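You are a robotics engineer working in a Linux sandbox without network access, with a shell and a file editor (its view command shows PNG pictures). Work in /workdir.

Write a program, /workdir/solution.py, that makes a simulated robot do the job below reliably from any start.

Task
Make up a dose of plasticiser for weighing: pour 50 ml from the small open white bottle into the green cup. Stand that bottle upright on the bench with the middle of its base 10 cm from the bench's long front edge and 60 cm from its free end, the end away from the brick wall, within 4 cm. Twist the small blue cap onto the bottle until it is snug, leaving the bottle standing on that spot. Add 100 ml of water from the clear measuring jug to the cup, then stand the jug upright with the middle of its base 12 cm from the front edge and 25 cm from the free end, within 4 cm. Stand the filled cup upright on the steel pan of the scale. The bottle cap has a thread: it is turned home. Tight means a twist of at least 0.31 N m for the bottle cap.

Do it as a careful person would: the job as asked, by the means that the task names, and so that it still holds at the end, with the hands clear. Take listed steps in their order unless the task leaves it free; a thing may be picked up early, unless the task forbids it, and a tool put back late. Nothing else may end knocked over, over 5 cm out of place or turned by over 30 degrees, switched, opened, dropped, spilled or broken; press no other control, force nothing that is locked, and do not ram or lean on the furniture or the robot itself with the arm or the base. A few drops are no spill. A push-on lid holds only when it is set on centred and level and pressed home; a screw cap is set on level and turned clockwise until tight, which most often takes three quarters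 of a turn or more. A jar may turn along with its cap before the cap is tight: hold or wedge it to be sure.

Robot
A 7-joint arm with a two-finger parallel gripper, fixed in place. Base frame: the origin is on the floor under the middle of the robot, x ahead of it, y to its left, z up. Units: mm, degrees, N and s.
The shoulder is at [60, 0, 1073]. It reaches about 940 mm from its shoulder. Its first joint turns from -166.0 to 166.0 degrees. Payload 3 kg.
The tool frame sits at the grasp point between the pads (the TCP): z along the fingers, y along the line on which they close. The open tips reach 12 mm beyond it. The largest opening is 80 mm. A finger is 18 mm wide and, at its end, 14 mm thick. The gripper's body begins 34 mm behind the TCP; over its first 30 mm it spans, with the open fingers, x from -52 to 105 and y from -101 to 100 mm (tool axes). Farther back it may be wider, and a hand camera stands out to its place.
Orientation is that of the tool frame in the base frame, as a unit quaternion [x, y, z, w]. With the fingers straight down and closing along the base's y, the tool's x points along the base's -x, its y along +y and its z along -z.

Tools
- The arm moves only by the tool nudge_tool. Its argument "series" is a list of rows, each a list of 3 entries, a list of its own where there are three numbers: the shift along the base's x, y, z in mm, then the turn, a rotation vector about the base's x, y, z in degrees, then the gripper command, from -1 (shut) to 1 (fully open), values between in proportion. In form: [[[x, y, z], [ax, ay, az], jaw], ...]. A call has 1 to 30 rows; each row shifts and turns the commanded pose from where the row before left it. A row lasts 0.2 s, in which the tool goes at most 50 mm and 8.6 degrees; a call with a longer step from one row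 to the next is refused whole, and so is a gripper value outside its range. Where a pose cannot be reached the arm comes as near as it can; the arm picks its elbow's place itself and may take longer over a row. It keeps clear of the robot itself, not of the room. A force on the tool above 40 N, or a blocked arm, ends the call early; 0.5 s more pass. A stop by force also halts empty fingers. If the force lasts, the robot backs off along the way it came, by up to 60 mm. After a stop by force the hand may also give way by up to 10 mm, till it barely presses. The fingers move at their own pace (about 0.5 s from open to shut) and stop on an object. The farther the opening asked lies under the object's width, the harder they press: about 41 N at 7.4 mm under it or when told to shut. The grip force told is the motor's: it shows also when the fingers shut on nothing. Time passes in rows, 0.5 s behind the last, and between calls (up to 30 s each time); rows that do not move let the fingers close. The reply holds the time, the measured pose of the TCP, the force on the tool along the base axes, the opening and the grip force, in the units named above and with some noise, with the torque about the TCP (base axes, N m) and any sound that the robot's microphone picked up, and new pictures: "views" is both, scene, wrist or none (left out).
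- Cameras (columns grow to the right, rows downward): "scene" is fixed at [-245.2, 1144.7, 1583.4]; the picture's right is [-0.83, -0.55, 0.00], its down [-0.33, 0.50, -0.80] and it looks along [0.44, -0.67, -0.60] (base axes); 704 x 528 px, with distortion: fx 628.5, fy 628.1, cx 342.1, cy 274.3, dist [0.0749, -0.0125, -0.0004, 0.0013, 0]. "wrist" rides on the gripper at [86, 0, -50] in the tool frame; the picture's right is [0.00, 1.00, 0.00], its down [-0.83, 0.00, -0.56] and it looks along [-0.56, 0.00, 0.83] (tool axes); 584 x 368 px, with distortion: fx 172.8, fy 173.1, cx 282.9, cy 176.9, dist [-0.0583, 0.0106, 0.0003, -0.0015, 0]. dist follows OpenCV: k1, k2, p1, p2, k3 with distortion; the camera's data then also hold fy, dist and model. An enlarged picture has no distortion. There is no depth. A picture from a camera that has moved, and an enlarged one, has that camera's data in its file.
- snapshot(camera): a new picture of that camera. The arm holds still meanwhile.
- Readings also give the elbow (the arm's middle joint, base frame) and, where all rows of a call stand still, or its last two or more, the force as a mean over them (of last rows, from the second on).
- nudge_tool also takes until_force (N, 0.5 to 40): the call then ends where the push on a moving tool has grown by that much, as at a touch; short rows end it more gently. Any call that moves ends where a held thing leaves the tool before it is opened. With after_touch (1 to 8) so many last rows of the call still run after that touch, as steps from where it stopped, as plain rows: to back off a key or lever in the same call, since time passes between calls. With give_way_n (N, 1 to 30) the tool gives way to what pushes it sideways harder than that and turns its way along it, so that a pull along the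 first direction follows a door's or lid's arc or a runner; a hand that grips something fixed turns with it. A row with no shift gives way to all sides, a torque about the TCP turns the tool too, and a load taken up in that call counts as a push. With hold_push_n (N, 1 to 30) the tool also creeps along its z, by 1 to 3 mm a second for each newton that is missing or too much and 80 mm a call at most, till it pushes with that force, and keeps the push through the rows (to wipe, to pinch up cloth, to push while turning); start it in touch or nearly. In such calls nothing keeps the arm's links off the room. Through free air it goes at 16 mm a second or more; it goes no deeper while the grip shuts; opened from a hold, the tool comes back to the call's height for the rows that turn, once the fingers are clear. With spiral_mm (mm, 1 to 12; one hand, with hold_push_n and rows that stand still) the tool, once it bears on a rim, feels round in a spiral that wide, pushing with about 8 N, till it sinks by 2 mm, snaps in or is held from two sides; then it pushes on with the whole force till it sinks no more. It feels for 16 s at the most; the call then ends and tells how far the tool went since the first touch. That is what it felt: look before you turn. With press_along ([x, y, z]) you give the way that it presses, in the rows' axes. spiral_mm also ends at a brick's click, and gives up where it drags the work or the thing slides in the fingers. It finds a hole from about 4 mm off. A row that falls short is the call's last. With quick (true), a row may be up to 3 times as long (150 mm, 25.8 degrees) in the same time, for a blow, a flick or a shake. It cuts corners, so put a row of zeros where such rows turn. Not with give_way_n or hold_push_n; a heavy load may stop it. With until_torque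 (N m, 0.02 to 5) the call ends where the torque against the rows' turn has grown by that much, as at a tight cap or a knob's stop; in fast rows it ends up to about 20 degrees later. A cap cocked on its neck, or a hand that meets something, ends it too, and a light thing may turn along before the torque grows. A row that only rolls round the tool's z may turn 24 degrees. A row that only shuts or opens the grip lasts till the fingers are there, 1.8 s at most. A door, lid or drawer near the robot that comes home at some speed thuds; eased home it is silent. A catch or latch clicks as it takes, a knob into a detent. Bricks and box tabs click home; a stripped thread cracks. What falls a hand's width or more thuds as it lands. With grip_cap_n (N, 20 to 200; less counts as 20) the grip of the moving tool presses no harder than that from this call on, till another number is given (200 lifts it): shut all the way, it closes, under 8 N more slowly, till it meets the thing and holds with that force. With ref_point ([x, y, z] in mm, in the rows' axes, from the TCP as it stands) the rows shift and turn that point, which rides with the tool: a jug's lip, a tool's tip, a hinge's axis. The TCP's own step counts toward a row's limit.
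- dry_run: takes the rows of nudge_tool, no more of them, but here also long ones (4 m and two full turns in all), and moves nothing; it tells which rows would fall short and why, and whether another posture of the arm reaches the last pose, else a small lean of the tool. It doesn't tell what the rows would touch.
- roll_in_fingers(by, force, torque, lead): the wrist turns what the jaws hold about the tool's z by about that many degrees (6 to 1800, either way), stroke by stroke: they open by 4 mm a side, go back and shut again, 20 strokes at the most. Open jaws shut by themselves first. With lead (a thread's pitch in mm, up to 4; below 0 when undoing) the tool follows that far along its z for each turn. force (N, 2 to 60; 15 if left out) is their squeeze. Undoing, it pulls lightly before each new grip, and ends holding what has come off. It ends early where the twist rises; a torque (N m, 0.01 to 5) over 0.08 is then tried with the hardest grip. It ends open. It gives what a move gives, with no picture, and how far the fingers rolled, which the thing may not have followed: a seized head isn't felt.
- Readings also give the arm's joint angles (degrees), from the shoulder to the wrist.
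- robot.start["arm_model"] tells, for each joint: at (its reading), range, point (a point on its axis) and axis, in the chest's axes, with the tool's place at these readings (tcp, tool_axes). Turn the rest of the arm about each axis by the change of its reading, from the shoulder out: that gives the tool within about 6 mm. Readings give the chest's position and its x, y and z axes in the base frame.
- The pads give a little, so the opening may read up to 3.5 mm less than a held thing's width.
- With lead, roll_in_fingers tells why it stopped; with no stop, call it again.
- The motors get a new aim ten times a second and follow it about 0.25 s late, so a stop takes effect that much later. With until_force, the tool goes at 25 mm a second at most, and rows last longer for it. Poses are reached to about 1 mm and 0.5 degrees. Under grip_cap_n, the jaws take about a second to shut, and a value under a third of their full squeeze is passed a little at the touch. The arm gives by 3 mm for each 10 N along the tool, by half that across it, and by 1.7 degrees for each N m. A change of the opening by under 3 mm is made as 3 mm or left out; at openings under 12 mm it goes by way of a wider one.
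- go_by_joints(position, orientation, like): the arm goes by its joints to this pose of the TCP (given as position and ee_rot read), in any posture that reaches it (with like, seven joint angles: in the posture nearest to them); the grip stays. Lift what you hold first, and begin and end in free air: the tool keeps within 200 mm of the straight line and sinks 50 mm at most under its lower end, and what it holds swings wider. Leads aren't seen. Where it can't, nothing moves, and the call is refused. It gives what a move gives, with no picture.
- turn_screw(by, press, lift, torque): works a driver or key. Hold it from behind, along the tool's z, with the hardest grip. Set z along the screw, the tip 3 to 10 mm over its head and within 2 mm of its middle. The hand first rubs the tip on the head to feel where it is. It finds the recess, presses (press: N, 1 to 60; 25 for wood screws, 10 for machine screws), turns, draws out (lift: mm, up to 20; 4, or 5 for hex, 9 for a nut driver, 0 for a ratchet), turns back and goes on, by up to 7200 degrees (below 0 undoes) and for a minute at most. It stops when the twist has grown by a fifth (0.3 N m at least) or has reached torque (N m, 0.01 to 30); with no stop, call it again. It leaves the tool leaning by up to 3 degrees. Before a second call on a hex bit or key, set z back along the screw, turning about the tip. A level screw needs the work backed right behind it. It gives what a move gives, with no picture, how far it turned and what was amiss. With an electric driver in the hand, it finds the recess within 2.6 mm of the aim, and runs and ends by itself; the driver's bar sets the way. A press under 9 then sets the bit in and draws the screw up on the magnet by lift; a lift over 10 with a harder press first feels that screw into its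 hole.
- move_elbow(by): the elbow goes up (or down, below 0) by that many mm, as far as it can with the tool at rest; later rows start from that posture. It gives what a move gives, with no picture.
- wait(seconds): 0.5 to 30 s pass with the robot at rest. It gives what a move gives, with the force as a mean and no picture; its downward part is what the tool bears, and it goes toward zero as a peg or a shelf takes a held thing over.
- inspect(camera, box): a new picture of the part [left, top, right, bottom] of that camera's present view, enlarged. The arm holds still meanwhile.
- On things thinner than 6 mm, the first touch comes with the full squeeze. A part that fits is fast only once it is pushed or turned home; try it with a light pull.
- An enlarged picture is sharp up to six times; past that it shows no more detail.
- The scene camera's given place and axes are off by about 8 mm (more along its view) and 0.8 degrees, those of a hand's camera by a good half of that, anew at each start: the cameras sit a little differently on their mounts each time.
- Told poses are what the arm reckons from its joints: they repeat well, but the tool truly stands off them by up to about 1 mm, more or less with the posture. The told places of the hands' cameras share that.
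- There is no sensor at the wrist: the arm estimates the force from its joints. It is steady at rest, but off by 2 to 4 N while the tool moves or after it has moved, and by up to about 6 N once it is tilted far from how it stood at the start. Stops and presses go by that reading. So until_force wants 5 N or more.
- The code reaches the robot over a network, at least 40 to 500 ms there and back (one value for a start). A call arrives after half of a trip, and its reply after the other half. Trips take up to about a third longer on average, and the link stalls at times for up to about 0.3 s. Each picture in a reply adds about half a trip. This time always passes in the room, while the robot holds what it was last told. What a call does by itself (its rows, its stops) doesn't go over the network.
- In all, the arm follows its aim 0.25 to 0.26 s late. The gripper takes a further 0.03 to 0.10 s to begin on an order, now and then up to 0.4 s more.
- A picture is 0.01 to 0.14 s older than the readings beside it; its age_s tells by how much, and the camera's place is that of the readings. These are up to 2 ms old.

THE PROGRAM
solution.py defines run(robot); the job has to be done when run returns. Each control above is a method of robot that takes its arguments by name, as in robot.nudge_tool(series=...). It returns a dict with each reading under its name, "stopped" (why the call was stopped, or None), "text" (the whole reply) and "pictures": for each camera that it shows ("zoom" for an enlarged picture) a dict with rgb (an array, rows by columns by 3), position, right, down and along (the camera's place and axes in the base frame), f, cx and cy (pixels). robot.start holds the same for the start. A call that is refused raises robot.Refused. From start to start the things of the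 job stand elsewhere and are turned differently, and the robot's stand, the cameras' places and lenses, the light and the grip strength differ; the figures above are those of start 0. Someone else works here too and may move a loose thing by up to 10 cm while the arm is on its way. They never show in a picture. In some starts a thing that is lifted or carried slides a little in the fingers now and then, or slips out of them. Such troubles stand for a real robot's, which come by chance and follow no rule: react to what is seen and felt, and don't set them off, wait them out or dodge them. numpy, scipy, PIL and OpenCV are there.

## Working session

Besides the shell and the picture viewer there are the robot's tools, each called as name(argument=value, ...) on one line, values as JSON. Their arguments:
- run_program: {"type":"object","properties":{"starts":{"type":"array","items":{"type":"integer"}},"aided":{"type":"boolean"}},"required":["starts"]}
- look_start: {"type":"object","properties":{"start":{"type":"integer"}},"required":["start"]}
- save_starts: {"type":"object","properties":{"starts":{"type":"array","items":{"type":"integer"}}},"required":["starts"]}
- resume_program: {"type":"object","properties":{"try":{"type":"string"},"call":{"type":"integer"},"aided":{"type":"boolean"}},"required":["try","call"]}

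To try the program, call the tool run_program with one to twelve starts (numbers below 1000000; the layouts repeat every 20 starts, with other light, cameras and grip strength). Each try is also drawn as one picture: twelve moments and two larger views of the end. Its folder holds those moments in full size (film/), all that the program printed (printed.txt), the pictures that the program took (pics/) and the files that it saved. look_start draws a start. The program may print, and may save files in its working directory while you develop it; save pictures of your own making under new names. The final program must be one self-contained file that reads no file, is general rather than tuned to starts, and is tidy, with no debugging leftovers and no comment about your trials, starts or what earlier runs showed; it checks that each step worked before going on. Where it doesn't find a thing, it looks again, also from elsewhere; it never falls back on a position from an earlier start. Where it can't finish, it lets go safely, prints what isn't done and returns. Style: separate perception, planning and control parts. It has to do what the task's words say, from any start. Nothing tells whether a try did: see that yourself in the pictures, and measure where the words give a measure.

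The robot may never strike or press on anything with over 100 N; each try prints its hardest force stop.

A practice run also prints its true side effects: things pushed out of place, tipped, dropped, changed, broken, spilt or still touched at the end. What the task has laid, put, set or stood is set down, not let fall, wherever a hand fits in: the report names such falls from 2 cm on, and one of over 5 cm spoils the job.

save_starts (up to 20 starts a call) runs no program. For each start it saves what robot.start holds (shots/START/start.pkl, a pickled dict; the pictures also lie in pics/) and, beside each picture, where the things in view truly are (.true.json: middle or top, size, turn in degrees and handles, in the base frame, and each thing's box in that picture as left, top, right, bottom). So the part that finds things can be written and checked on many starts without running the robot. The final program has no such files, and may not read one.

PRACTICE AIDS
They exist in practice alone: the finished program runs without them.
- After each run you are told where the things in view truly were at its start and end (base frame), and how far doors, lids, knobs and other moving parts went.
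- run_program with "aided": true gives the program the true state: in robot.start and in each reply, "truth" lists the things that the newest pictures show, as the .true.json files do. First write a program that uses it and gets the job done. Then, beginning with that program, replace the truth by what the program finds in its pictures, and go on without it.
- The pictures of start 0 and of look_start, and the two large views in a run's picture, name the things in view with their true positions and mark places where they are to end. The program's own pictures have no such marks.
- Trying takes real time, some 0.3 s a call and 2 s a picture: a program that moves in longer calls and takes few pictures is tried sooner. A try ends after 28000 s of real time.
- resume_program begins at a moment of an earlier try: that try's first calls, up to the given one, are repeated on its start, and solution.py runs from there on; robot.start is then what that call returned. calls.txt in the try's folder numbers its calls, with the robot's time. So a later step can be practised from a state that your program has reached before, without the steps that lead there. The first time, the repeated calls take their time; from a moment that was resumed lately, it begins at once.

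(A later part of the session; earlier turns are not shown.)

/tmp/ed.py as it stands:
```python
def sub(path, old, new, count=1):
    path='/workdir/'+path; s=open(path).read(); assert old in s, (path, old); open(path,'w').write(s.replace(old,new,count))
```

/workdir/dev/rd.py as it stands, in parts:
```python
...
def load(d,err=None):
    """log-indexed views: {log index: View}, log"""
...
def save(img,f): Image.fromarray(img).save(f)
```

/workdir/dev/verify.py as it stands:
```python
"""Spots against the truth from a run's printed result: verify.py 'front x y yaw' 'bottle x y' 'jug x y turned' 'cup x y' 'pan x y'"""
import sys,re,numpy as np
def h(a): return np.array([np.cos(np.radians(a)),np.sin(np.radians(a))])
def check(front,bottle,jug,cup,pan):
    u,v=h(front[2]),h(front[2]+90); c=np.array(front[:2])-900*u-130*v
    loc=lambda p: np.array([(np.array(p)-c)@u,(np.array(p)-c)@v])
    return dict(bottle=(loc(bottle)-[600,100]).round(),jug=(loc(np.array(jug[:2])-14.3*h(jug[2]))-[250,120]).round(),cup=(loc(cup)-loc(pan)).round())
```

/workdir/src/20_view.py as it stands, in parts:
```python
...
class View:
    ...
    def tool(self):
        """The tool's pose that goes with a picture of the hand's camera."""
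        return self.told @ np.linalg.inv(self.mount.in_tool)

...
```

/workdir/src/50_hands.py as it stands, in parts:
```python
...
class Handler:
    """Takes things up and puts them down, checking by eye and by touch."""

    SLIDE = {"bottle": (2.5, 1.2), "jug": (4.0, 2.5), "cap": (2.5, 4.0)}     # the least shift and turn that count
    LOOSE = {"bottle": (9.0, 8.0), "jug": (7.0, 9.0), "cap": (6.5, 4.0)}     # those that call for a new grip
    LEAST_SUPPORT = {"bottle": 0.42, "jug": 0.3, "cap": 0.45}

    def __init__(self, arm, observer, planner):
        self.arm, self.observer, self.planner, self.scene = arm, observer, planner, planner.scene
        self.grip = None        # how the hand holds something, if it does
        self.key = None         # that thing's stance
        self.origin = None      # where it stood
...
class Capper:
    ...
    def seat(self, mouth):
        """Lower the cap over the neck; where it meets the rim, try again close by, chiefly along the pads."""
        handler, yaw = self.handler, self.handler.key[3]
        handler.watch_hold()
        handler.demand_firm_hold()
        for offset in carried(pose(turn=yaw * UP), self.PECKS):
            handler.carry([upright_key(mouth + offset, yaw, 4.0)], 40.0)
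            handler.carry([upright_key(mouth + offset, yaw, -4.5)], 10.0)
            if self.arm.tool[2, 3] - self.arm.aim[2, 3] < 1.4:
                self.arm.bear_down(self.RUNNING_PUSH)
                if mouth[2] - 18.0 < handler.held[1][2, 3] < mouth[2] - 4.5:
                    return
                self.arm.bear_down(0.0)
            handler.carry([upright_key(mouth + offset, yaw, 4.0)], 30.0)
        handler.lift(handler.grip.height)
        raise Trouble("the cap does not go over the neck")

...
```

```bash
cd /workdir; python3 - <<'EOF'
import pickle,numpy as np
np.set_printoptions(precision=1,suppress=True,linewidth=200)
L=pickle.load(open('runs/040_start87/log.pkl','rb'))
for i in list(range(249,306))+list(range(338,350)):
    n,k,r=L[i]
    if 'position' in r: print(i,n[:6],len(k.get('series',[])),np.array(r['position']),np.array(r['force']),r['finger_gap'],(r['stopped'] or '')[:50])
EOF
```

```text
250 nudge_ 25 [ 451.1  412.2 1074.7] [ 0.1 -0.1 -0.4] 36.7 
253 nudge_ 8 [ 450.5  411.6 1033.5] [0.6 0.5 1.3] 36.7 
254 nudge_ 7 [ 451.4  411.8 1025.4] [-0.3 -0.5  1.6] 36.7 
255 nudge_ 2 [ 450.7  411.6 1033.5] [-0.2 -0.1 -0.5] 36.7 
256 nudge_ 1 [ 450.4  412.8 1033.5] [ 0.2 -0.6 -0.4] 36.7 
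257 nudge_ 7 [ 449.9  413.3 1028.2] [-0.6 -1.5  7.9] 36.7 
258 nudge_ 2 [ 449.7  413.2 1033.1] [-0.3 -1.2 -1.3] 36.7 
259 nudge_ 1 [ 452.8  410.1 1033.3] [-1.4 -0.5 -0.1] 36.7 
260 nudge_ 7 [ 452.3  410.8 1028.5] [-0.2 -1.7  8. ] 36.7 
261 nudge_ 2 [ 452.1  410.3 1033.5] [ 0.4 -0.3 -1.4] 36.7 
262 nudge_ 1 [ 452.3  412.9 1033.3] [ 0.6 -0.1 -0.8] 36.7 
263 nudge_ 7 [ 452.4  412.8 1028.3] [-0.7 -0.4  7.2] 36.7 
264 nudge_ 2 [ 452.5  412.8 1033.6] [ 0.5  0.6 -1.2] 36.7 
265 nudge_ 1 [ 449.6  410.1 1033.3] [ 1.   1.3 -0.7] 36.7 
266 nudge_ 7 [ 449.9  410.4 1028.2] [-0.6 -0.1  6.2] 36.7 
267 nudge_ 2 [ 449.6  410.4 1032.9] [ 0.   0.5 -1.3] 36.7 
268 nudge_ 1 [ 451.2  414.  1032.8] [-0.1 -0.6 -0.1] 36.7 
269 nudge_ 7 [ 451.3  414.3 1028.2] [ 0.8 -1.5 10.4] 36.7 
270 nudge_ 2 [ 451.2  414.2 1032.9] [ 1.4  0.1 -1.1] 36.7 
271 nudge_ 1 [ 453.7  412.1 1033.2] [ 0.5  0.3 -1.4] 36.7 
272 nudge_ 7 [ 453.8  412.2 1028.2] [ 0.1 -1.7  9.5] 36.7 
273 nudge_ 2 [ 453.4  411.4 1032.5] [ 0.6 -0.2 -0.8] 36.7 
274 nudge_ 1 [ 448.5  412.3 1032.4] [ 1.1 -1.1  0.1] 36.7 
275 nudge_ 7 [ 448.5  411.5 1028.2] [ 0.  -2.  10.5] 36.7 
276 nudge_ 2 [ 448.1  411.3 1032.7] [ 0.6 -1.4 -0.6] 36.7 
277 nudge_ 1 [ 450.5  408.8 1032.6] [-0.7  0.2  0.6] 36.7 
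278 nudge_ 7 [ 451.   409.6 1028.3] [-0.7 -2.6  9.7] 36.7 
279 nudge_ 2 [ 450.6  409.  1032.9] [-0.2 -1.  -1.5] 36.7 
280 nudge_ 1 [ 453.7  414.1 1032.6] [-0.8 -2.  -0.4] 36.7 
281 nudge_ 7 [ 454.2  414.2 1028.2] [ 0.  -2.7  9.7] 36.7 
282 nudge_ 2 [ 454.2  414.1 1032.3] [ 0.5 -1.  -0.6] 36.7 
283 nudge_ 2 [ 447.7  408.9 1032.5] [ 1.2 -0.2  0.2] 36.7 
284 nudge_ 7 [ 447.7  409.4 1028.3] [ 0.7 -3.  10.2] 36.7 
285 nudge_ 2 [ 447.8  409.  1032.8] [ 0.4 -0.9 -1. ] 36.7 
286 nudge_ 2 [ 452.5  415.2 1032.2] [ 0.2 -2.  -1. ] 36.7 
287 nudge_ 7 [ 452.5  415.1 1028.3] [ 0.6 -3.  10.3] 36.7 
288 nudge_ 2 [ 452.6  415.3 1032.5] [ 1.  -1.4 -0.4] 36.7 
289 nudge_ 1 [ 455.3  413.1 1032.5] [-0.1 -0.3 -0.2] 36.7 
290 nudge_ 7 [ 455.3  413.1 1028.4] [ 0.1 -2.2 10.5] 36.7 
291 nudge_ 2 [ 455.   412.8 1032.2] [ 0.4  0.1 -0.4] 36.7 
292 nudge_ 2 [ 446.7  410.1 1032.3] [1.1 0.4 0.2] 36.7 
293 nudge_ 7 [ 447.1  410.6 1028.2] [ 0.2 -1.4 10. ] 36.7 
294 nudge_ 2 [ 447.1  410.4 1032.3] [ 0.2  0.3 -1.3] 36.7 
295 nudge_ 1 [ 449.1  407.5 1032.2] [ 0.1  0.3 -0.3] 36.7 
296 nudge_ 7 [ 449.2  407.7 1028. ] [ 0.7 -1.  11.5] 36.7 
297 nudge_ 2 [ 449.1  407.8 1031.7] [ 0.  -1.1 -0.8] 36.7 
298 nudge_ 7 [ 449.   407.6 1072.7] [ 1.3  1.  -0.8] 36.7 
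300 nudge_ 1 [ 449.   407.7 1072.6] [ 1.4  1.1 -0.9] 36.7 
301 nudge_ 10 [ 637.3  424.4 1072.9] [ 0.  -0.3 -0.1] 36.7 
303 nudge_ 14 [699.7 430.  893.4] [-0.6 -0.4  1.4] 36.7 
305 nudge_ 1 [699.6 430.  887.5] [-0.4 -0.6  1.7] 36.7 
339 nudge_ 25 [ 450.9  412.2 1073.1] [ 1.1 -1.  -0.1] 37.0 
342 nudge_ 8 [ 450.6  412.5 1032.3] [ 1.3 -1.   1.8] 37.0 
343 nudge_ 7 [ 450.5  412.3 1024. ] [0.8 0.2 3.1] 37.0 
344 nudge_ 5 [ 450.5  412.1 1020.3] [0.4 0.6 2.7] 37.0 
345 nudge_ 5 [ 450.7  412.  1018.1] [ 0.1 -0.5  4.6] 37.0 
346 nudge_ 5 [ 450.9  412.  1018.1] [-0.8 -1.5 10.8] 37.0 
347 nudge_ 2 [ 450.5  412.9 1019.3] [-0.9  0.1 -1.8] 37.0 
348 nudge_ 2 [ 450.4  412.8 1020.3] [-0.5 -0.2  0. ] 58.0 
349 nudge_ 1 [ 450.5  412.8 1015.1] [-0.6  0.1  1.9] 58.0 
```

```bash
cd /workdir; python3 - <<'EOF'
import pickle,numpy as np,glob,re
np.set_printoptions(precision=1,suppress=True,linewidth=200)
for d in sorted(glob.glob('runs/03[2-9]_start*')+glob.glob('runs/04*_start*')):
    try: L=pickle.load(open(d+'/log.pkl','rb')); notes=open(d+'/notes.txt').read()
    except Exception: continue
    out=[]
    for i,(n,k,r) in enumerate(L):
        if n=='nudge_tool' and len(k['series'])==7 and 1015<r['position'][2]<1031 and abs(sum(x[0][2] for x in k['series'])+8.5)<0.05:
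            out.append(f"{r['position'][2]:.1f}({r['force'][2]:.0f})")
    m=re.findall(r'seated (\S+)',notes)
    if out: print(d[5:],' '.join(out[:9]),'| seated',m)
EOF
```

```text
032_start60 1027.9(9) 1023.0(-0) | seated ['1018.3']
032_start67 1028.1(11) 1023.5(-1) | seated ['1018.4']
032_start69 1022.9(0) | seated ['1017.2']
032_start74 1024.0(3) | seated ['1018.6']
033_start75 1024.9(-0) | seated ['1019.2']
033_start76 1023.9(0) | seated ['1018.5']
033_start77 1023.6(2) | seated ['1018.6']
033_start78 1025.8(-2) | seated ['1021.4']
033_start79 1023.6(0) | seated ['1018.0']
033_start80 1023.7(-0) | seated ['1018.3']
035_start76 1023.6(0) | seated ['1017.8']
038_start81 1023.7(2) | seated ['1018.3']
038_start82 1022.7(0) | seated ['1019.2']
038_start85 1023.9(2) | seated ['1018.7']
038_start86 1024.1(1) | seated ['1018.8']
039_start84 1027.6(6) 1027.9(8) 1027.7(10) 1027.8(10) 1023.6(-0) | seated ['1018.3']
040_start103 1023.7(1) | seated ['1018.5']
040_start87 1025.4(2) 1028.2(8) 1028.5(8) 1028.3(7) 1028.2(6) 1028.2(10) 1028.2(10) 1028.2(10) 1028.3(10) | seated ['1018.1']
040_start88 1028.2(10) 1023.7(2) | seated ['1018.5']
040_start89 1029.4(5) 1029.7(7) 1029.5(6) 1029.6(8) 1029.4(11) 1029.5(10) 1029.5(10) 1029.5(9) 1029.4(10) | seated ['1019.1']
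040_start90 1028.7(8) 1028.7(10) 1028.5(13) 1023.8(0) | seated ['1019.0']
040_start91 1024.2(0) | seated ['1018.4']
```

```bash
cd /workdir; grep -E "mouth|held cap|seated|close cap|plan \('cap|fit cap|fit bottle" runs/040_start89/notes.txt | cut -c1-170; grep -H -E "mouth|seated" runs/03[2-9]*/notes.txt runs/04*/notes.txt | cut -c6-90 | awk '{printf "%s%s", $0, (/seated/?"\n":" ")}' | sed 's#/notes.txt:[0-9]*##g; s/[0-9]*_start[0-9]* \(mouth\|seated\)/\1/2g' | cut -c1-200; python3 - <<'EOF'
import pickle,numpy as np
np.set_printoptions(precision=1,suppress=True,linewidth=200)
L=pickle.load(open('runs/040_start89/log.pkl','rb'))
for i,(n,k,r) in enumerate(L):
    if n=='nudge_tool' and len(k['series'])==7 and 1015<r['position'][2]<1031 and abs(sum(x[0][2] for x in k['series'])+8.5)<0.05:
        print(i,np.array(r['position']),np.array(r['force']),r['wrist_torque'],r['finger_gap'],np.array(r['ee_rot'])*100)
EOF
```

```text
23  fit bottle [ 0.  -0.8] 0.0 0.93
24  fit cap [ 0.3 -1.7] 0.0 0.68
40  fit bottle [-0.8 -0.1] 0.0 0.91
48  fit bottle [2.1 0.5] 0.0 0.93
50  fit bottle [-1.   0.2] 0.0 0.72
105  fit bottle [0.2 0.6] 0.0 0.88
107  fit cap [-0.5  0.6] 0.0 0.72
111 plan ('cap', np.float64(1.0), array([ 0., -0., 14.]), np.float64(210.0))
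113  fit cap [ 0.4 -0.4] 0.0 0.78
115  fit cap [0.3 0.9] 0.0 0.81
119 held cap [ 0.6  0.  -1.   2.1] 0.86 0.2
125 close cap True 37.0 33.8
128 mouth [352.8 358. ] [ 1.35 -0.63] 0.58
130 mouth [352.4  357.05] [ 0.95 -1.58] 0.56
131 held cap [-2.7  0.   2.4 -2.7] 0.88 0.11
166 seated 1019.1 [-2.59 -3.05]
242  fit cap [-0.2 -0.6] 0.0 0.73
361  fit cap [ 0.4 -0.4] 0.0 0.71
032_start60 mouth [393.8  406.94] [-0.95 -0.17] 0.66 mouth [393.4  407.26] [-1.35  0.15] 0.7 seated 1018.3 [-0.55  1.71]
032_start67 mouth [439.87 398.32] [ 0.23 -0.29] 0.84 mouth [439.08 398.78] [-0.56  0.17] 0.57 seated 1018.4 [-0.52  1.72]
032_start69 mouth [355.86 357.  ] [-0.08  0.15] 0.84 mouth [356.59 356.88] [0.65 0.03] 0.76 seated 1017.2 [0. 0.]
032_start74 mouth [385.61 410.37] [-0.63  0.1 ] 0.74 mouth [385.59 408.94] [-0.65 -1.33] 0.62 seated 1018.6 [0. 0.]
033_start75 mouth [323.97 255.09] [-1.63  0.42] 0.74 mouth [325.67 252.27] [ 0.07 -2.4 ] 0.65 seated 1019.2 [0. 0.]
033_start76 mouth [393.01 360.44] [0.07 0.51] 0.77 mouth [393.59 358.7 ] [ 0.65 -1.23] 0.56 seated 1018.5 [0. 0.]
033_start77 mouth [403.84 409.25] [-0.32 -0.7 ] 0.71 mouth [402.46 409.5 ] [-1.7  -0.45] 0.7 seated 1018.6 [0. 0.]
033_start78 mouth [397.29 353.82] [ 1.38 -0.5 ] 0.65 mouth [390.96 350.37] [-4.95 -3.95] 0.55 seated 1021.4 [0. 0.]
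033_start79 mouth [443.42 308.57] [-0.63  0.65] 0.72 mouth [443.68 307.94] [-0.37  0.02] 0.55 seated 1018.0 [0. 0.]
033_start80 mouth [392.55 410.03] [-1.15 -0.17] 0.86 mouth [393.38 410.23] [-0.32  0.03] 0.65 seated 1018.3 [0. 0.]
035_start76 mouth [400.37 359.72] [-0.4  -0.55] 0.91 mouth [402.34 360.2 ] [ 1.57 -0.07] 0.75 seated 1017.8 [0. 0.]
038_start81 mouth [453.96 359.25] [-0.47  0.03] 0.79 mouth [455.45 359.95] [1.02 0.73] 0.67 seated 1018.3 [0. 0.]
038_start82 mouth [400.78 362.57] [0.55 0.  ] 0.74 mouth [400.01 360.8 ] [-0.22 -1.77] 0.66 seated 1019.2 [0. 0.]
038_start85 mouth [403.89 408.41] [1.6  0.38] 0.7 mouth [401.59 407.96] [-0.7  -0.07] 0.64 seated 1018.7 [0. 0.]
038_start86 mouth [348.67 312.1 ] [-0.63 -0.17] 0.56 mouth [347.75 309.5 ] [-1.55 -2.77] 0.57 seated 1018.8 [0. 0.]
039_start84 mouth [ 311.12 -402.07] [ 1.15 -1.28] 0.64 mouth [ 309.02 -402.34] [-0.95 -1.55] 0.55 seated 1018.3 [-0.21  1.99]
040_start103 mouth [450.51 411.16] [ 0.7  -0.22] 0.67 mouth [451.09 410.58] [ 1.28 -0.8 ] 0.65 seated 1018.5 [0. 0.]
040_start87 mouth [449.97 411.42] [-0.58 -0.8 ] 0.65 mouth [450.07 410.55] [-0.48 -1.67] 0.65 mouth [450.13 411.81] [-0.8   0.58] 0.73 mouth [449.86 410.84] [-1.07 -0.39] 0.61 seated 1018.1 [0. 0.]
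040_start88 mouth [400.52 409.93] [1.69 0.33] 0.62 mouth [399.63 409.77] [0.8  0.17] 0.61 seated 1018.5 [-1.31  1.23]
040_start89 mouth [352.8 358. ] [ 1.35 -0.63] 0.58 mouth [352.4  357.05] [ 0.95 -1.58] 0.56 seated 1019.1 [-2.59 -3.05]
040_start90 mouth [449.62 309.03] [-0.48  0.25] 0.81 mouth [451.12 309.25] [1.02 0.47] 0.75 seated 1019.0 [1.57 1.24]
040_start91 mouth [466.77 -42.46] [-0.48 -0.22] 0.69 mouth [465.07 -41.59] [-2.18  0.65] 0.55 seated 1018.4 [0. 0.]
133 [ 353.3  361.2 1029.4] [ 0.9 -0.5  5.3] [-0.25, 0.27, 0.1] 36.5 [90.8 41.9  1.9 -0.8]
136 [ 352.   362.  1029.7] [1.1 2.1 6.7] [-0.4, 0.09, 0.11] 36.5 [90.8 41.9  1.8 -0.8]
139 [ 354.4  359.6 1029.5] [ 0.8 -0.1  5.8] [-0.16, 0.07, 0.15] 36.5 [90.8 42.   1.9 -0.8]
142 [ 354.6  362.4 1029.6] [ 2.4 -1.   7.7] [0.02, 0.34, 0.24] 36.5 [90.8 41.9  1.9 -0.8]
145 [ 352.5  359.6 1029.4] [ 1.8 -1.6 10.6] [-0.06, 0.38, 0.17] 36.5 [90.7 42.   1.9 -0.9]
148 [ 352.7  363.4 1029.5] [-1.2  0.  10.2] [-0.2, 0.1, 0.16] 36.5 [90.8 41.9  2.  -1.1]
151 [ 355.7  361.2 1029.5] [-1.2 -0.3 10.1] [-0.07, 0.2, 0.19] 36.5 [90.8 41.9  2.  -1. ]
154 [ 350.9  360.7 1029.5] [-0.6 -1.6  9.1] [-0.2, 0.12, 0.26] 36.5 [90.7 42.   2.1 -1. ]
157 [ 353.1  358.1 1029.4] [-0.2 -0.1  9.8] [-0.25, 0.19, 0.15] 36.5 [90.7 42.   2.  -1. ]
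160 [ 355.8  364.5 1029.5] [ 0.8 -1.5 10.9] [-0.2, 0.16, 0.16] 36.5 [90.8 41.9  2.  -1. ]
163 [ 350.5  357.2 1024.9] [-1.   1.   0.6] [-0.26, -0.06, 0.17] 36.5 [90.8 41.9  2.1 -1. ]
```

```bash
cd /workdir; cat > /tmp/e3.py <<'EOF'
import sys; sys.path.insert(0,'/tmp')
from ed import sub
f='src/50_hands.py'
sub(f,'"cap": (2.5, 4.0)}','"cap": (4.5, 4.0)}')
sub(f,'self.arm.tool[2, 3] - self.arm.aim[2, 3] < 1.4:','self.arm.tool[2, 3] - self.arm.aim[2, 3] < 2.4:')
EOF
python3 /tmp/e3.py; cat > dev/ends.py <<'EOF'
import sys,glob
from PIL import Image, ImageDraw
ds=sys.argv[1:]; W,H=533,400; cols=3
o=Image.new('RGB',(cols*W,((len(ds)+cols-1)//cols)*H))
for i,d in enumerate(ds):
    im=Image.open(d+'/film.png').convert('RGB').crop((53,600,586,1000)); ImageDraw.Draw(im).text((4,4),d,fill=(255,255,255)); o.paste(im,((i%cols)*W,(i//cols)*H))
o.save('/tmp/m.png')
EOF
python3 dev/ends.py runs/040_start*; python3 - <<'EOF'
import sys; sys.path.insert(0,'/workdir/dev')
from verify import check
print(check((750,440,0),(453,414),(116,426,22),(189,831),(190,890)))
print(check((750,440,0),(463,413),(110,413,-52),(187,837),(190,880)))
print(check((700,440,0),(403,411),(66,429,21),(143,834),(140,880)))
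print(check((650,390,0),(351,364),(18,378,8),(89,835),(90,840)))
print(check((750,340,0),(453,311),(89,339,145),(189,759),(190,763)))
print(check((700,-219,-45),(464,-42),(216,239,154),(597,473),(602,474)))
EOF
```

```text
{'bottle': array([3., 4.]), 'jug': array([ 3., -9.]), 'cup': array([ -1., -59.])}
{'bottle': array([13.,  3.]), 'jug': array([ 1., -6.]), 'cup': array([ -3., -43.])}
{'bottle': array([3., 1.]), 'jug': array([ 3., -6.]), 'cup': array([  3., -46.])}
{'bottle': array([1., 4.]), 'jug': array([ 4., -4.]), 'cup': array([-1., -5.])}
{'bottle': array([3., 1.]), 'jug': array([1., 1.]), 'cup': array([-1., -4.])}
{'bottle': array([  8., -12.]), 'jug': array([-3., -4.]), 'cup': array([-3., -4.])}
```

View /tmp/m.png

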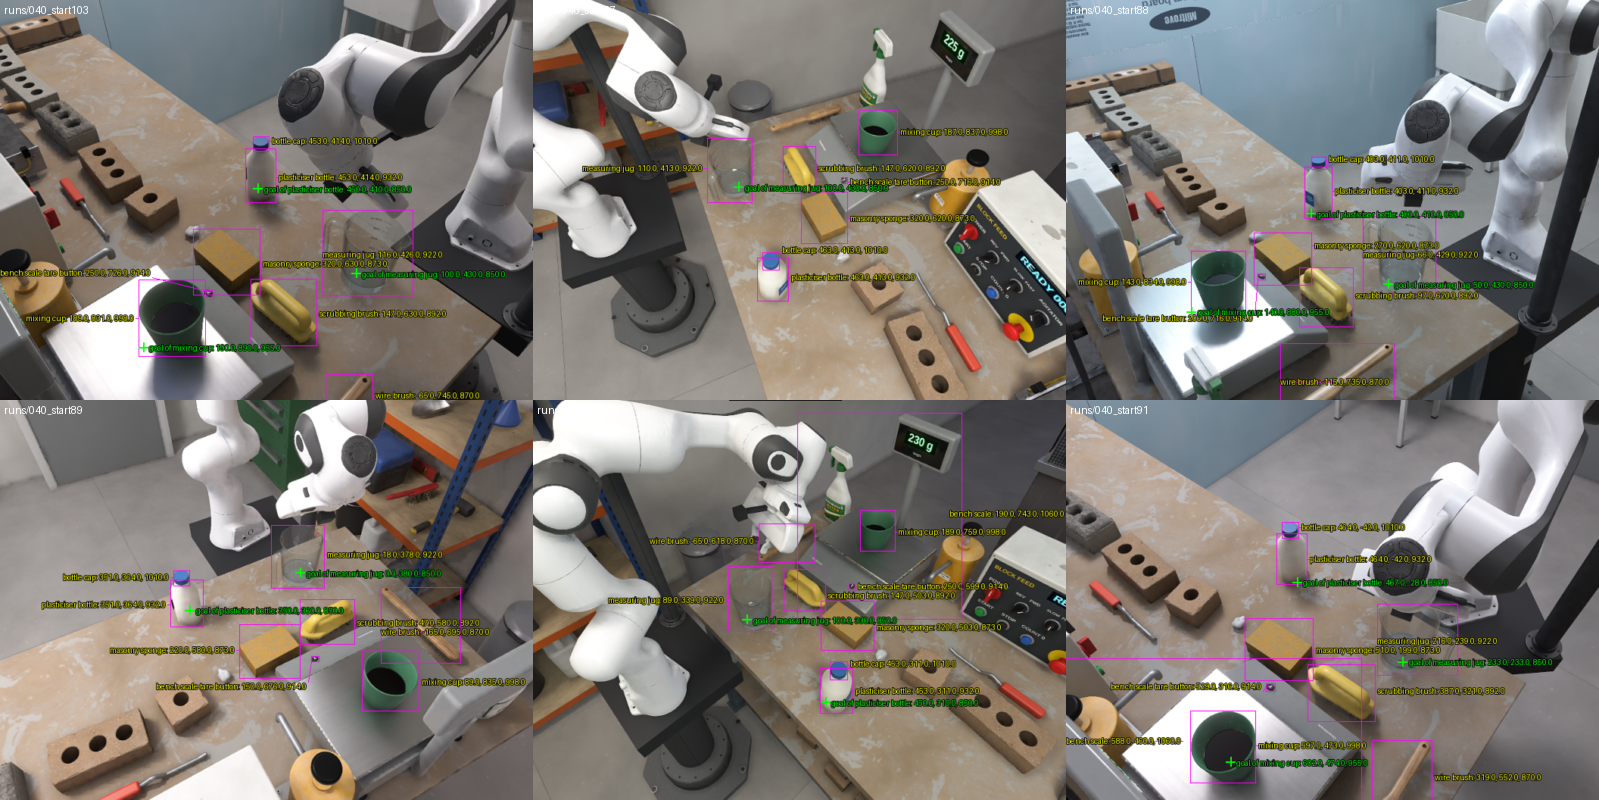

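```bash
cd /workdir; cat src/20_view.py src/22_things.py
```

```text
# ======================================================================================
# Perception
# ======================================================================================

OFF_PICTURE = -100.0
FINGER_DISTANCE = 85.0              # from the hand's camera: nearer things are not hidden by the hand


def camera_pose(picture):
    return aimed_pose(picture["position"], picture["along"], np.array(picture["right"], float))


class View:
    """A picture with its camera. The pictures of the hand's camera share one mount."""

    def __init__(self, picture, mount=None, gap=0.0):
        self.told = camera_pose(picture)
        self.mount = mount
        self.lens = np.array([[picture["f"], 0.0, picture["cx"]],
                              [0.0, picture.get("fy", picture["f"]), picture["cy"]], [0.0, 0.0, 1.0]])
        self.dist = np.array(picture.get("dist", np.zeros(5)), float)
        self.levels = np.log(cv2.GaussianBlur(picture["rgb"].astype(np.float32), (0, 0), 0.7) + 8.0)
        self.flows = {}
        levels = self.levels.copy()
        self.hidden = np.zeros(levels.shape[:2], bool) if mount is None else self.hand_mask(levels.shape, gap)
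        levels[self.hidden] = np.nan
        red, green, blue = np.moveaxis(levels, 2, 0)
        self.channels = {"light": (red + green + blue) / 3.0, "pale": blue, "tan": red - blue,
                         "white": 2.0 * blue - red,
                         "green": np.minimum(green - red, 2.0 * (green - blue) + 0.3),
                         "blue": np.minimum(blue - red, 2.0 * (blue - green) + 0.1)}

    @property
    def frame(self):
        return self.told if self.mount is None else self.told @ self.mount.correction

    @property
    def tool(self):
        """The tool's pose that goes with a picture of the hand's camera."""
        return self.told @ np.linalg.inv(self.mount.in_tool)

    @property
    def eye(self):
        return self.frame[:3, 3]

    @property
    def doubt(self):
        """How far off, in mm, an edge may show as long as the camera's mount is not known."""
        return 0.0 if self.mount is not None and len(self.mount.links) >= 3 else 3.5

    def grain(self, point):
        """How many mm a pixel spans at a point."""
        return float(np.linalg.norm(point - self.eye)) / self.lens[0, 0]

    def hand_mask(self, shape, gap):
        """The pixels that the fingers and the palm may cover."""
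        columns, rows = np.meshgrid(np.arange(0, shape[1], 4) + 1.5, np.arange(0, shape[0], 4) + 1.5)
        camera = self.mount.in_tool
        rays = self.bearings(np.dstack([columns, rows])) @ camera[:3, :3].T
        hit = np.zeros(rows.shape, bool)
        for side in (-1.0, 1.0):
            for low, high in (((-14, gap / 2 - 5, -18), (15, gap / 2 + 22, 17)),
                              ((-16, gap / 2 - 3, -50), (18, gap / 2 + 32, -12)),
                              ((-35, 0, -110), (37, 110, -35))):
                spans = (np.array([low, high]) * [1.0, side, 1.0] - camera[:3, 3])[:, None, None] / (rays + 1e-9)
                hit |= np.maximum(spans.min(0).max(-1), 0.0) < spans.max(0).min(-1)
        return np.kron(hit, np.ones((4, 4), bool))[:shape[0], :shape[1]]

    def without(self, mask):
        """This view with some pixels blanked out."""
        view = copy.copy(self)
        view.hidden = self.hidden | (mask > 0)
        view.channels = {key: np.where(view.hidden, np.nan, channel) for key, channel in self.channels.items()}
        return view

    def without_green(self):
        return self.without(cv2.dilate((self.channels["green"] > 0.22).astype(np.uint8), np.ones((7, 7), np.uint8)))

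    def without_thing(self, name, frame):
        """This view but for where a thing in this pose shows."""
        mask = np.zeros(self.hidden.shape, np.uint8)
        rings = [self.project(carried(frame, circle(radius + 2.0, 36) + height * UP)) for radius, height in OUTLINE[name]]
        for pair in zip(rings, rings[1:]):
            pixels = np.vstack(pair)
            pixels = pixels[(pixels != OFF_PICTURE).any(1)]
            if len(pixels) > 2:
                cv2.fillConvexPoly(mask, cv2.convexHull(pixels.round().astype(np.int32)), 1)
        return self.without(mask)

    def bearings(self, pixels):
        """Rays through pixels in the camera's own axes."""
        flat = cv2.undistortPoints(np.reshape(pixels, (-1, 1, 2)).astype(float), self.lens, self.dist)
        return np.column_stack([flat[:, 0], np.ones(len(flat))]).reshape(np.shape(pixels)[:-1] + (3,))

    def project(self, points):
        local = (points - self.eye) @ self.frame[:3, :3]
        depth = np.maximum(local[..., 2], 1e-3)
        x, y = local[..., 0] / depth, local[..., 1] / depth
        r2 = np.minimum(x * x + y * y, 6.0)
        k1, k2, p1, p2, k3 = self.dist
        gain = 1.0 + r2 * (k1 + r2 * (k2 + r2 * k3))
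        x, y = (x * gain + 2 * p1 * x * y + p2 * (r2 + 2 * x * x), y * gain + p1 * (r2 + 2 * y * y) + 2 * p2 * x * y)
        pixels = np.stack([x, y], -1) * np.diag(self.lens)[:2] + self.lens[:2, 2]
        return np.where((r2 < 6.0)[..., None] & (local[..., 2:] > 1.0), pixels, OFF_PICTURE)

    def sample(self, channel, points):
        """A channel's values where these points show; NaN where they don't."""
        pixels = self.project(points)
        return map_coordinates(self.channels[channel], [pixels[..., 1], pixels[..., 0]], order=1, cval=np.nan)

    def flow(self, scale):
        """The way of the brightness changes round each pixel, as cosine and sine of twice its angle."""
        if scale not in self.flows:
            levels = cv2.GaussianBlur(self.levels, (0, 0), 0.57)
            across, down = cv2.Sobel(levels, -1, 1, 0, scale=0.125), cv2.Sobel(levels, -1, 0, 1, scale=0.125)
            xx, yy, xy = (across * across).mean(2), (down * down).mean(2), (across * down).mean(2)
            self.flows[scale] = [cv2.GaussianBlur(part / (xx + yy + 0.012 ** 2), (0, 0), scale)
                                 for part in (xx - yy, 2.0 * xy)]
        return self.flows[scale]

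    def alignment(self, points, tangents, scale):
        """From -1 to 1, how well the picture's lines run along these tangents; NaN where they don't show."""
        pixels = self.project(points)
        run = self.project(points + tangents) - pixels
        angle, places = 2.0 * np.arctan2(run[..., 1], run[..., 0]), [pixels[..., 1], pixels[..., 0]]
        cosine, sine = (map_coordinates(part, places, order=1, cval=np.nan) for part in self.flow(scale))
        hidden = map_coordinates(self.hidden, places, order=0) & (np.linalg.norm(points - self.eye, axis=-1) > FINGER_DISTANCE)
        return np.where(hidden, np.nan, -cosine * np.cos(angle) - sine * np.sin(angle))


def grid(frame, xs, ys):
    """Points of a frame's level plane, rows along y and columns along x."""
    x, y = np.meshgrid(xs, ys)
    return carried(frame, np.dstack([x, y, np.zeros_like(x)]))


def smoothed(chart, sigma):
    """Gaussian mean of a chart that has gaps."""
    known = np.isfinite(chart)
    total, weight = (cv2.GaussianBlur(layer.astype(np.float32), (0, 0), sigma)
                     for layer in (np.where(known, chart, 0.0), known))
    return np.where(known, total / np.maximum(weight, 1e-6), np.nan)


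class Mount:
    """How the hand's camera sits off its told place, learnt from the marks on the bench top."""

    PATCH, REACH, GRAIN = 12, 11, 1.5       # half a patch and how far it is sought, in cells; mm a cell

    def __init__(self, in_tool):
        self.in_tool = in_tool
        self.error = np.zeros(6)
        self.correction = np.eye(4)
        self.views = []
        self.links = []

    def chart(self, view, bench):
        points = grid(bench.frame, np.arange(0.0, 1100.0, self.GRAIN), np.arange(0.0, 300.0, self.GRAIN))
        chart = view.sample("pale", points)
        drop = view.eye - points
        chart[np.linalg.norm(drop, axis=2) ** 2 / drop[..., 2] / view.lens[0, 0] > 3.2] = np.nan
        return points, (smoothed(chart, 0.8) - smoothed(chart, 5.0)).astype(np.float32)

    def matches(self, first, second):
        """Cells of one chart and where the other shows the same marks."""
        half, wide = self.PATCH, self.PATCH + self.REACH
        usable = [cv2.erode(np.isfinite(chart).astype(np.uint8), np.ones((2 * size + 1,) * 2, np.uint8), borderValue=0)
                  for chart, size in ((first, half), (second, wide))]
        pairs = []
        for row, column in np.argwhere((usable[0] & usable[1])[::half, ::half]) * half:
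            fit = cv2.matchTemplate(second[row - wide:row + wide + 1, column - wide:column + wide + 1],
                                    first[row - half:row + half + 1, column - half:column + half + 1],
                                    cv2.TM_CCOEFF_NORMED)
            i, j = np.unravel_index(np.argmax(fit), fit.shape)
            if fit[i, j] < 0.75 or not (0 < i < 2 * self.REACH and 0 < j < 2 * self.REACH):
                continue
            top = fit[i - 1:i + 2, j - 1:j + 2]
            mixed = (top[0, 0] + top[2, 2] - top[0, 2] - top[2, 0]) / 4.0
            bend = np.array([[top[0, 1] + top[2, 1] - 2 * top[1, 1], mixed], [mixed, top[1, 0] + top[1, 2] - 2 * top[1, 1]]])
            if np.linalg.eigvalsh(bend).max() < -0.04:
                fine = -np.linalg.solve(bend, [(top[2, 1] - top[0, 1]) / 2.0, (top[1, 2] - top[1, 0]) / 2.0])
                pairs.append([[row, column], [row + i - self.REACH + fine[0], column + j - self.REACH + fine[1]]])
        return np.reshape(pairs, (-1, 2, 2))

    def learn(self, views, bench):
        """Match these views with the earlier ones and with each other, then fit the mount anew."""
        charts = [self.chart(view, bench)[1] for view in self.views]
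        for view in views:
            chart = self.chart(view, bench)[1]
            for other, other_chart in zip(self.views, charts):
                cells = self.matches(other_chart, chart) if np.abs(other.told - view.told).max() > 0.05 else []
                if len(cells) >= 4:
                    points = carried(bench.frame, np.dstack([cells[..., ::-1] * self.GRAIN, 0.0 * cells[..., 0]]))
                    self.links.append([(each.told, each.bearings(each.project(points[:, k])))
                                       for k, each in enumerate((other, view))])
            self.views.append(view)
            charts.append(chart)
        for loss, scale in (("soft_l1", 1.0), ("cauchy", 0.4)):
            self.error = least_squares(self.misfit, self.error, loss=loss, f_scale=scale).x
        self.correction = pose(self.error[:3], self.error[3:])

    def misfit(self, error):
        """How far the two sightings of each mark lie apart on the bench, and a pull toward no error."""
        parts = [error / [8.0, 8.0, 8.0, 1.0, 1.0, 1.0] * 0.3]
        for link in self.links:
            places = []
            for told, bearings in link:
                frame = told @ pose(error[:3], error[3:])
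                rays = bearings @ frame[:3, :3].T
                places.append(frame[:2, 3] + rays[:, :2] * (BENCH_Z - frame[2, 3]) / rays[:, 2:])
            parts.append((places[0] - places[1]).ravel())
        return np.concatenate(parts)


# ---- finding the round things

# Rings that give a thing away from above: channel, height, (radius, weight) pairs, the contrast that counts fully.
RINGS = {
    "cup": [("green", 85.0, ((46.0, 1.0), (58.0, -1.0)), 0.3), ("green", 85.0, ((25.0, 1.0), (85.0, -1.0)), 0.3)],
    "cap": [("blue", 16.0, ((14.0, 1.0), (25.0, -1.0)), 0.4)],
    "bottle": [("light", 160.0, ((6.0, -1.0), (16.0, 1.0)), 1.0), ("pale", 115.0, ((31.0, 1.0), (40.0, -1.0)), 0.25)],
}
# The channel in which a thing stands out from its ground, the contrast that counts fully, the height it shows from.
STANDS_OUT = {"cup": ("green", 0.45, 45.0), "cap": ("blue", 0.8, 0.0), "bottle": ("white", 0.3, 0.0)}
LEAST_SUPPORT = {"cup": 0.5, "cap": 0.55, "bottle": 0.55, "jug": 0.4}
JUG_RIM = np.array([[0, 70.0], [6, 69.3], [12, 66.6], [18, 63.9], [24, 61.5], [30, 60.1], [38, 59.3], [48, 58.9]])
MOUTH_RADIUS = 14.8


def placed(points, frames):
    """Points of a thing with the thing in each of these poses: (poses, points, 3)."""
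    return points @ np.swapaxes(frames[:, :3, :3], 1, 2) + frames[:, None, :3, 3]


class Edge:
    """Points along an edge of a thing, and how a channel changes across it."""

    STEP = ((-1.0, 1.0), (1.0, -1.0))
    LINE = ((-1.0, -0.6), (0.0, 1.0), (1.0, -0.4))

    def __init__(self, channel, points, outward, full, taps=STEP, signed=True):
        self.channel, self.points, self.outward = channel, points, outward
        self.full, self.taps, self.signed = full, taps, signed

    def evidence(self, view, frames, width):
        """From -1 to 1 for each point (NaN if unseen), with the thing in each of these poses."""
        contrast = sum(weight * view.sample(self.channel, placed(self.points + offset * width * self.outward, frames))
                       for offset, weight in self.taps)
        return np.tanh((contrast if self.signed else np.abs(contrast)) / self.full * 1.2)


class Contour:
    """Points along lines of a thing that show by their direction alone, whatever their colour."""

    def __init__(self, lines):
        self.points = np.vstack([(line[1:] + line[:-1]) / 2.0 for line in lines])
        self.tangents = np.vstack([np.diff(line, axis=0) / 4.0 for line in lines])

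    def keep(self, chosen):
        self.points, self.tangents = self.points[chosen], self.tangents[chosen]
        return self

    def evidence(self, view, frames, scale):
        return view.alignment(placed(self.points, frames), self.tangents @ np.swapaxes(frames[:, :3, :3], 1, 2), scale)


def support(view, edges, frames, width, shown=0.4):
    """Mean evidence of the edges' visible points, less where under this share of them shows."""
    evidence = np.concatenate([edge.evidence(view, frames, width) for edge in edges], 1)
    return np.nansum(evidence, 1) / np.maximum(np.isfinite(evidence).sum(1), shown * evidence.shape[1])


def is_hidden(name, points, eye, reach):
    """Whether the lines of sight through these points pass through the thing, within this reach of them."""
    sights = (eye - points) / np.linalg.norm(eye - points, axis=1, keepdims=True)
    along = points[:, None] + reach[:, None] * sights[:, None]
    radius = np.interp(along[..., 2], OUTLINE[name][:, 1], OUTLINE[name][:, 0], left=0.0, right=0.0)
    return (np.hypot(along[..., 0], along[..., 1]) < radius).any(1)


def flanks(name, eye, spacing):
    """The lines where a round thing's wall turns away from an eye in the thing's frame."""
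    lines = []
    for (r0, h0), (r1, h1) in zip(OUTLINE[name], OUTLINE[name][1:]):
        cosine = (r0 + (r1 - r0) / (h1 - h0) * (eye[2] - h0)) / max(np.hypot(*eye[:2]), 1e-6)
        for side in (-1.0, 1.0) if abs(cosine) < 1.0 else ():
            radial = heading(bearing(eye) + side * np.degrees(np.arccos(cosine)))
            lines.append(np.linspace(r0 * radial + h0 * UP, r1 * radial + h1 * UP, int((h1 - h0) / spacing) + 2)[1:-1])
    return lines


def silhouette(name, eye):
    """The edge between a round thing and its ground, for an eye in the thing's frame."""
    channel, full, lowest = STANDS_OUT[name]
    count = 48 if name == "cap" else 72
    points = np.vstack([circle(radius, count) + height * UP for radius, height in OUTLINE[name]] + flanks(name, eye, 5.0))
    outward = heading(np.degrees(np.arctan2(points[:, 1], points[:, 0])))
    facing = np.abs((outward * (eye - points)).sum(1)) / np.linalg.norm(eye - points, axis=1)
    free = ~is_hidden(name, points + 1.5 * outward, eye, np.arange(-200.0, 200.0)) & (facing < 0.85) & (points[:, 2] >= lowest)
    return Edge(channel, points[free], outward[free], full)


def jug_rim(angles):
    return np.interp(np.abs(wrap(angles)), *JUG_RIM.T)[:, None] * heading(angles) + HEIGHT["jug"] * UP


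def ring(radius, height, count):
    return radius * heading(np.linspace(0.0, 360.0, count + 1)) + height * UP


def jug_lines(foot=True):
    handle = [np.linspace([-90.0, y, 132.0], [-62.0, y, 132.0], 12) for y in (-9.0, 9.0)]
    return handle + [jug_rim(np.linspace(0.0, 360.0, 145))] + ([ring(50.0, 1.0, 48)] if foot else [])


def jug_contour(eye, foot=True):
    return Contour(flanks("jug", eye, 3.0) + jug_lines(foot))


def jug_marks():
    """The edges that tell which way the jug points: its rim with the spout, and its handle."""
    rim = jug_rim(np.r_[np.arange(-45.0, 45.0, 2.5), np.arange(45.0, 315.0, 5.0)])
    outward = np.cross(np.roll(rim, -1, 0) - np.roll(rim, 1, 0), UP)
    outward /= np.linalg.norm(outward, axis=1, keepdims=True)
    sides = np.array([[x, y, 135.0] for x in np.arange(-92.0, -63.0, 2.5) for y in (-JUG_HANDLE[2], JUG_HANDLE[2])])
    return [Edge("light", rim, outward, 0.06, Edge.LINE),
            Edge("pale", sides, sides * [0.0, 1.0 / JUG_HANDLE[2], 0.0], 0.12, signed=False)]


def eye_in(frame, view):
    return carried(np.linalg.inv(frame), view.eye)


def best_of(rate, start, steps, count=3, rounds=4):
    """Coarse-to-fine search on a grid round a start: (best point, its rating)."""
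    best, steps = np.array(start, float), np.array(steps, float)
    for _ in range(rounds):
        spans = [np.arange(-count, count + 1) * step if step else [0.0] for step in steps]
        tried = best + np.array(list(itertools.product(*spans)))
        ratings = rate(tried)
        best, steps, count = tried[np.argmax(ratings)], steps / 2.5, 2
    return best, float(ratings.max())


def fit_jug(view, foot, yaw, reach):
    """Fit the jug near this foot, seeking its yaw all round if none is given: (foot, yaw, support)."""
    key = np.r_[foot, yaw or 0.0, 0.0]
    grain = view.grain(foot + HEIGHT["jug"] * UP)
    scale, step = (1.2, 2.0 * grain) if grain > 0.8 else (2.0, 2.0)

    def lines(keys):
        return support(view, [jug_contour(eye_in(stance(key), view))], stance(keys), scale, 0.5)

    def all_round(keys):
        return (support(view, jug_marks(), stance(keys), max(2.2, 1.7 * grain), 0.85)
                + 1.5 * support(view, [Contour(jug_lines())], stance(keys), scale, 0.85))

    key, _ = best_of(lines, key, [step, step, 0, 0, 0], int(np.ceil(reach / step)), 2)
    if yaw is None:
        shifts = np.arange(-2.0, 2.5) * 0.9 * step
        turned = key + np.array(list(itertools.product(shifts, shifts, [0.0], np.arange(0.0, 360.0, 5.0), [0.0])))
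        key, _ = best_of(all_round, turned[np.argmax(all_round(turned))], [1.0, 1.0, 0, 1.5, 0], 2, 2)
    else:
        key, _ = best_of(lines, key, [1.0, 1.0, 0, 3.0, 0], 3, 2)
    return key[:3], key[3], float(lines(key[None])[0])


def fit_thing(view, name, foot, yaw=None, reach=6.0):
    """Fit an upright thing near this foot: (foot, yaw, support)."""
    if name == "jug":
        return fit_jug(view.without_green(), foot, yaw, reach)
    key = np.r_[foot, 0.0, 0.0]
    edges = [silhouette(name, view.eye - foot)]
    width = max(1.0, view.doubt, 1.7 * view.grain(foot + HEIGHT[name] * UP))
    key, rating = best_of(lambda keys: support(view, edges, stance(keys), width, 0.5),
                          key, [0.8 * width, 0.8 * width, 0, 0, 0], int(np.ceil(reach / 0.8 / width)), 4)
    return key[:3], 0.0, rating


def ring_map(view, name, frame, xs, ys):
    """How much each cell of a level grid looks like the foot of this thing."""
    cell = xs[1] - xs[0]
    pad = int(90.0 / cell)
    wide = grid(frame, *[np.arange(-pad, len(each) + pad) * cell + each[0] for each in (xs, ys)])

    def moved(chart, offset):
        column, row = np.round(offset[:2] / cell).astype(int) + pad
        return chart[row:row + len(ys), column:column + len(xs)]

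    votes = []
    if name == "jug":
        view = view.without_green()
        for radius, height in ((JUG_RIM[-1, 1], HEIGHT["jug"]), OUTLINE["jug"][0]):
            for angle in np.arange(0.0, 180.0, 12.0):
                chart = view.alignment(wide + height * UP, frame[:3, :3] @ heading(angle + 90.0), 1.2)
                votes += [moved(chart, side * radius * heading(angle)) for side in (-1.0, 1.0)]
    for channel, height, taps, full in RINGS.get(name, ()):
        chart = view.sample(channel, wide + height * UP)
        votes += [np.clip(sum(weight * moved(chart, radius * radial) for radius, weight in taps) / full, -1.0, 1.0)
                  for radial in circle(1.0, 40)]
    return np.nan_to_num(votes).mean(0)


def likely_feet(view, name, frame, xs, ys, count=3):
    """The best matches for a thing in a region of a level frame, the best first: (foot, yaw, support)."""
    ratings = ring_map(view, name, frame, xs, ys)
    feet = grid(frame, xs, ys)
    found = []
    for _ in range(count):
        foot = feet[np.unravel_index(np.argmax(ratings), ratings.shape)]
        found.append(fit_thing(view, name, foot, reach=12.0))
        ratings = np.where(np.linalg.norm(feet - foot, axis=2) < 30.0, -1.0, ratings)
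    return sorted(found, key=lambda each: -each[2])


def has_dark_mouth(view, foot):
    """Whether the top of a bottle at this foot shows an opening."""
    top = foot + HEIGHT["bottle"] * UP
    away = (top - view.eye) * [1.0, 1.0, 0.0] / (view.eye[2] - top[2])
    if np.linalg.norm(away) > 0.8:
        return True
    inside = view.sample("light", top - 9.0 * away + circle(3.0, 8))
    rim = view.sample("light", top + circle(MOUTH_RADIUS, 24))
    return bool(np.nanmedian(np.r_[rim, -9.0]) - np.nanmedian(np.r_[inside, 9.0]) > 0.5)
```

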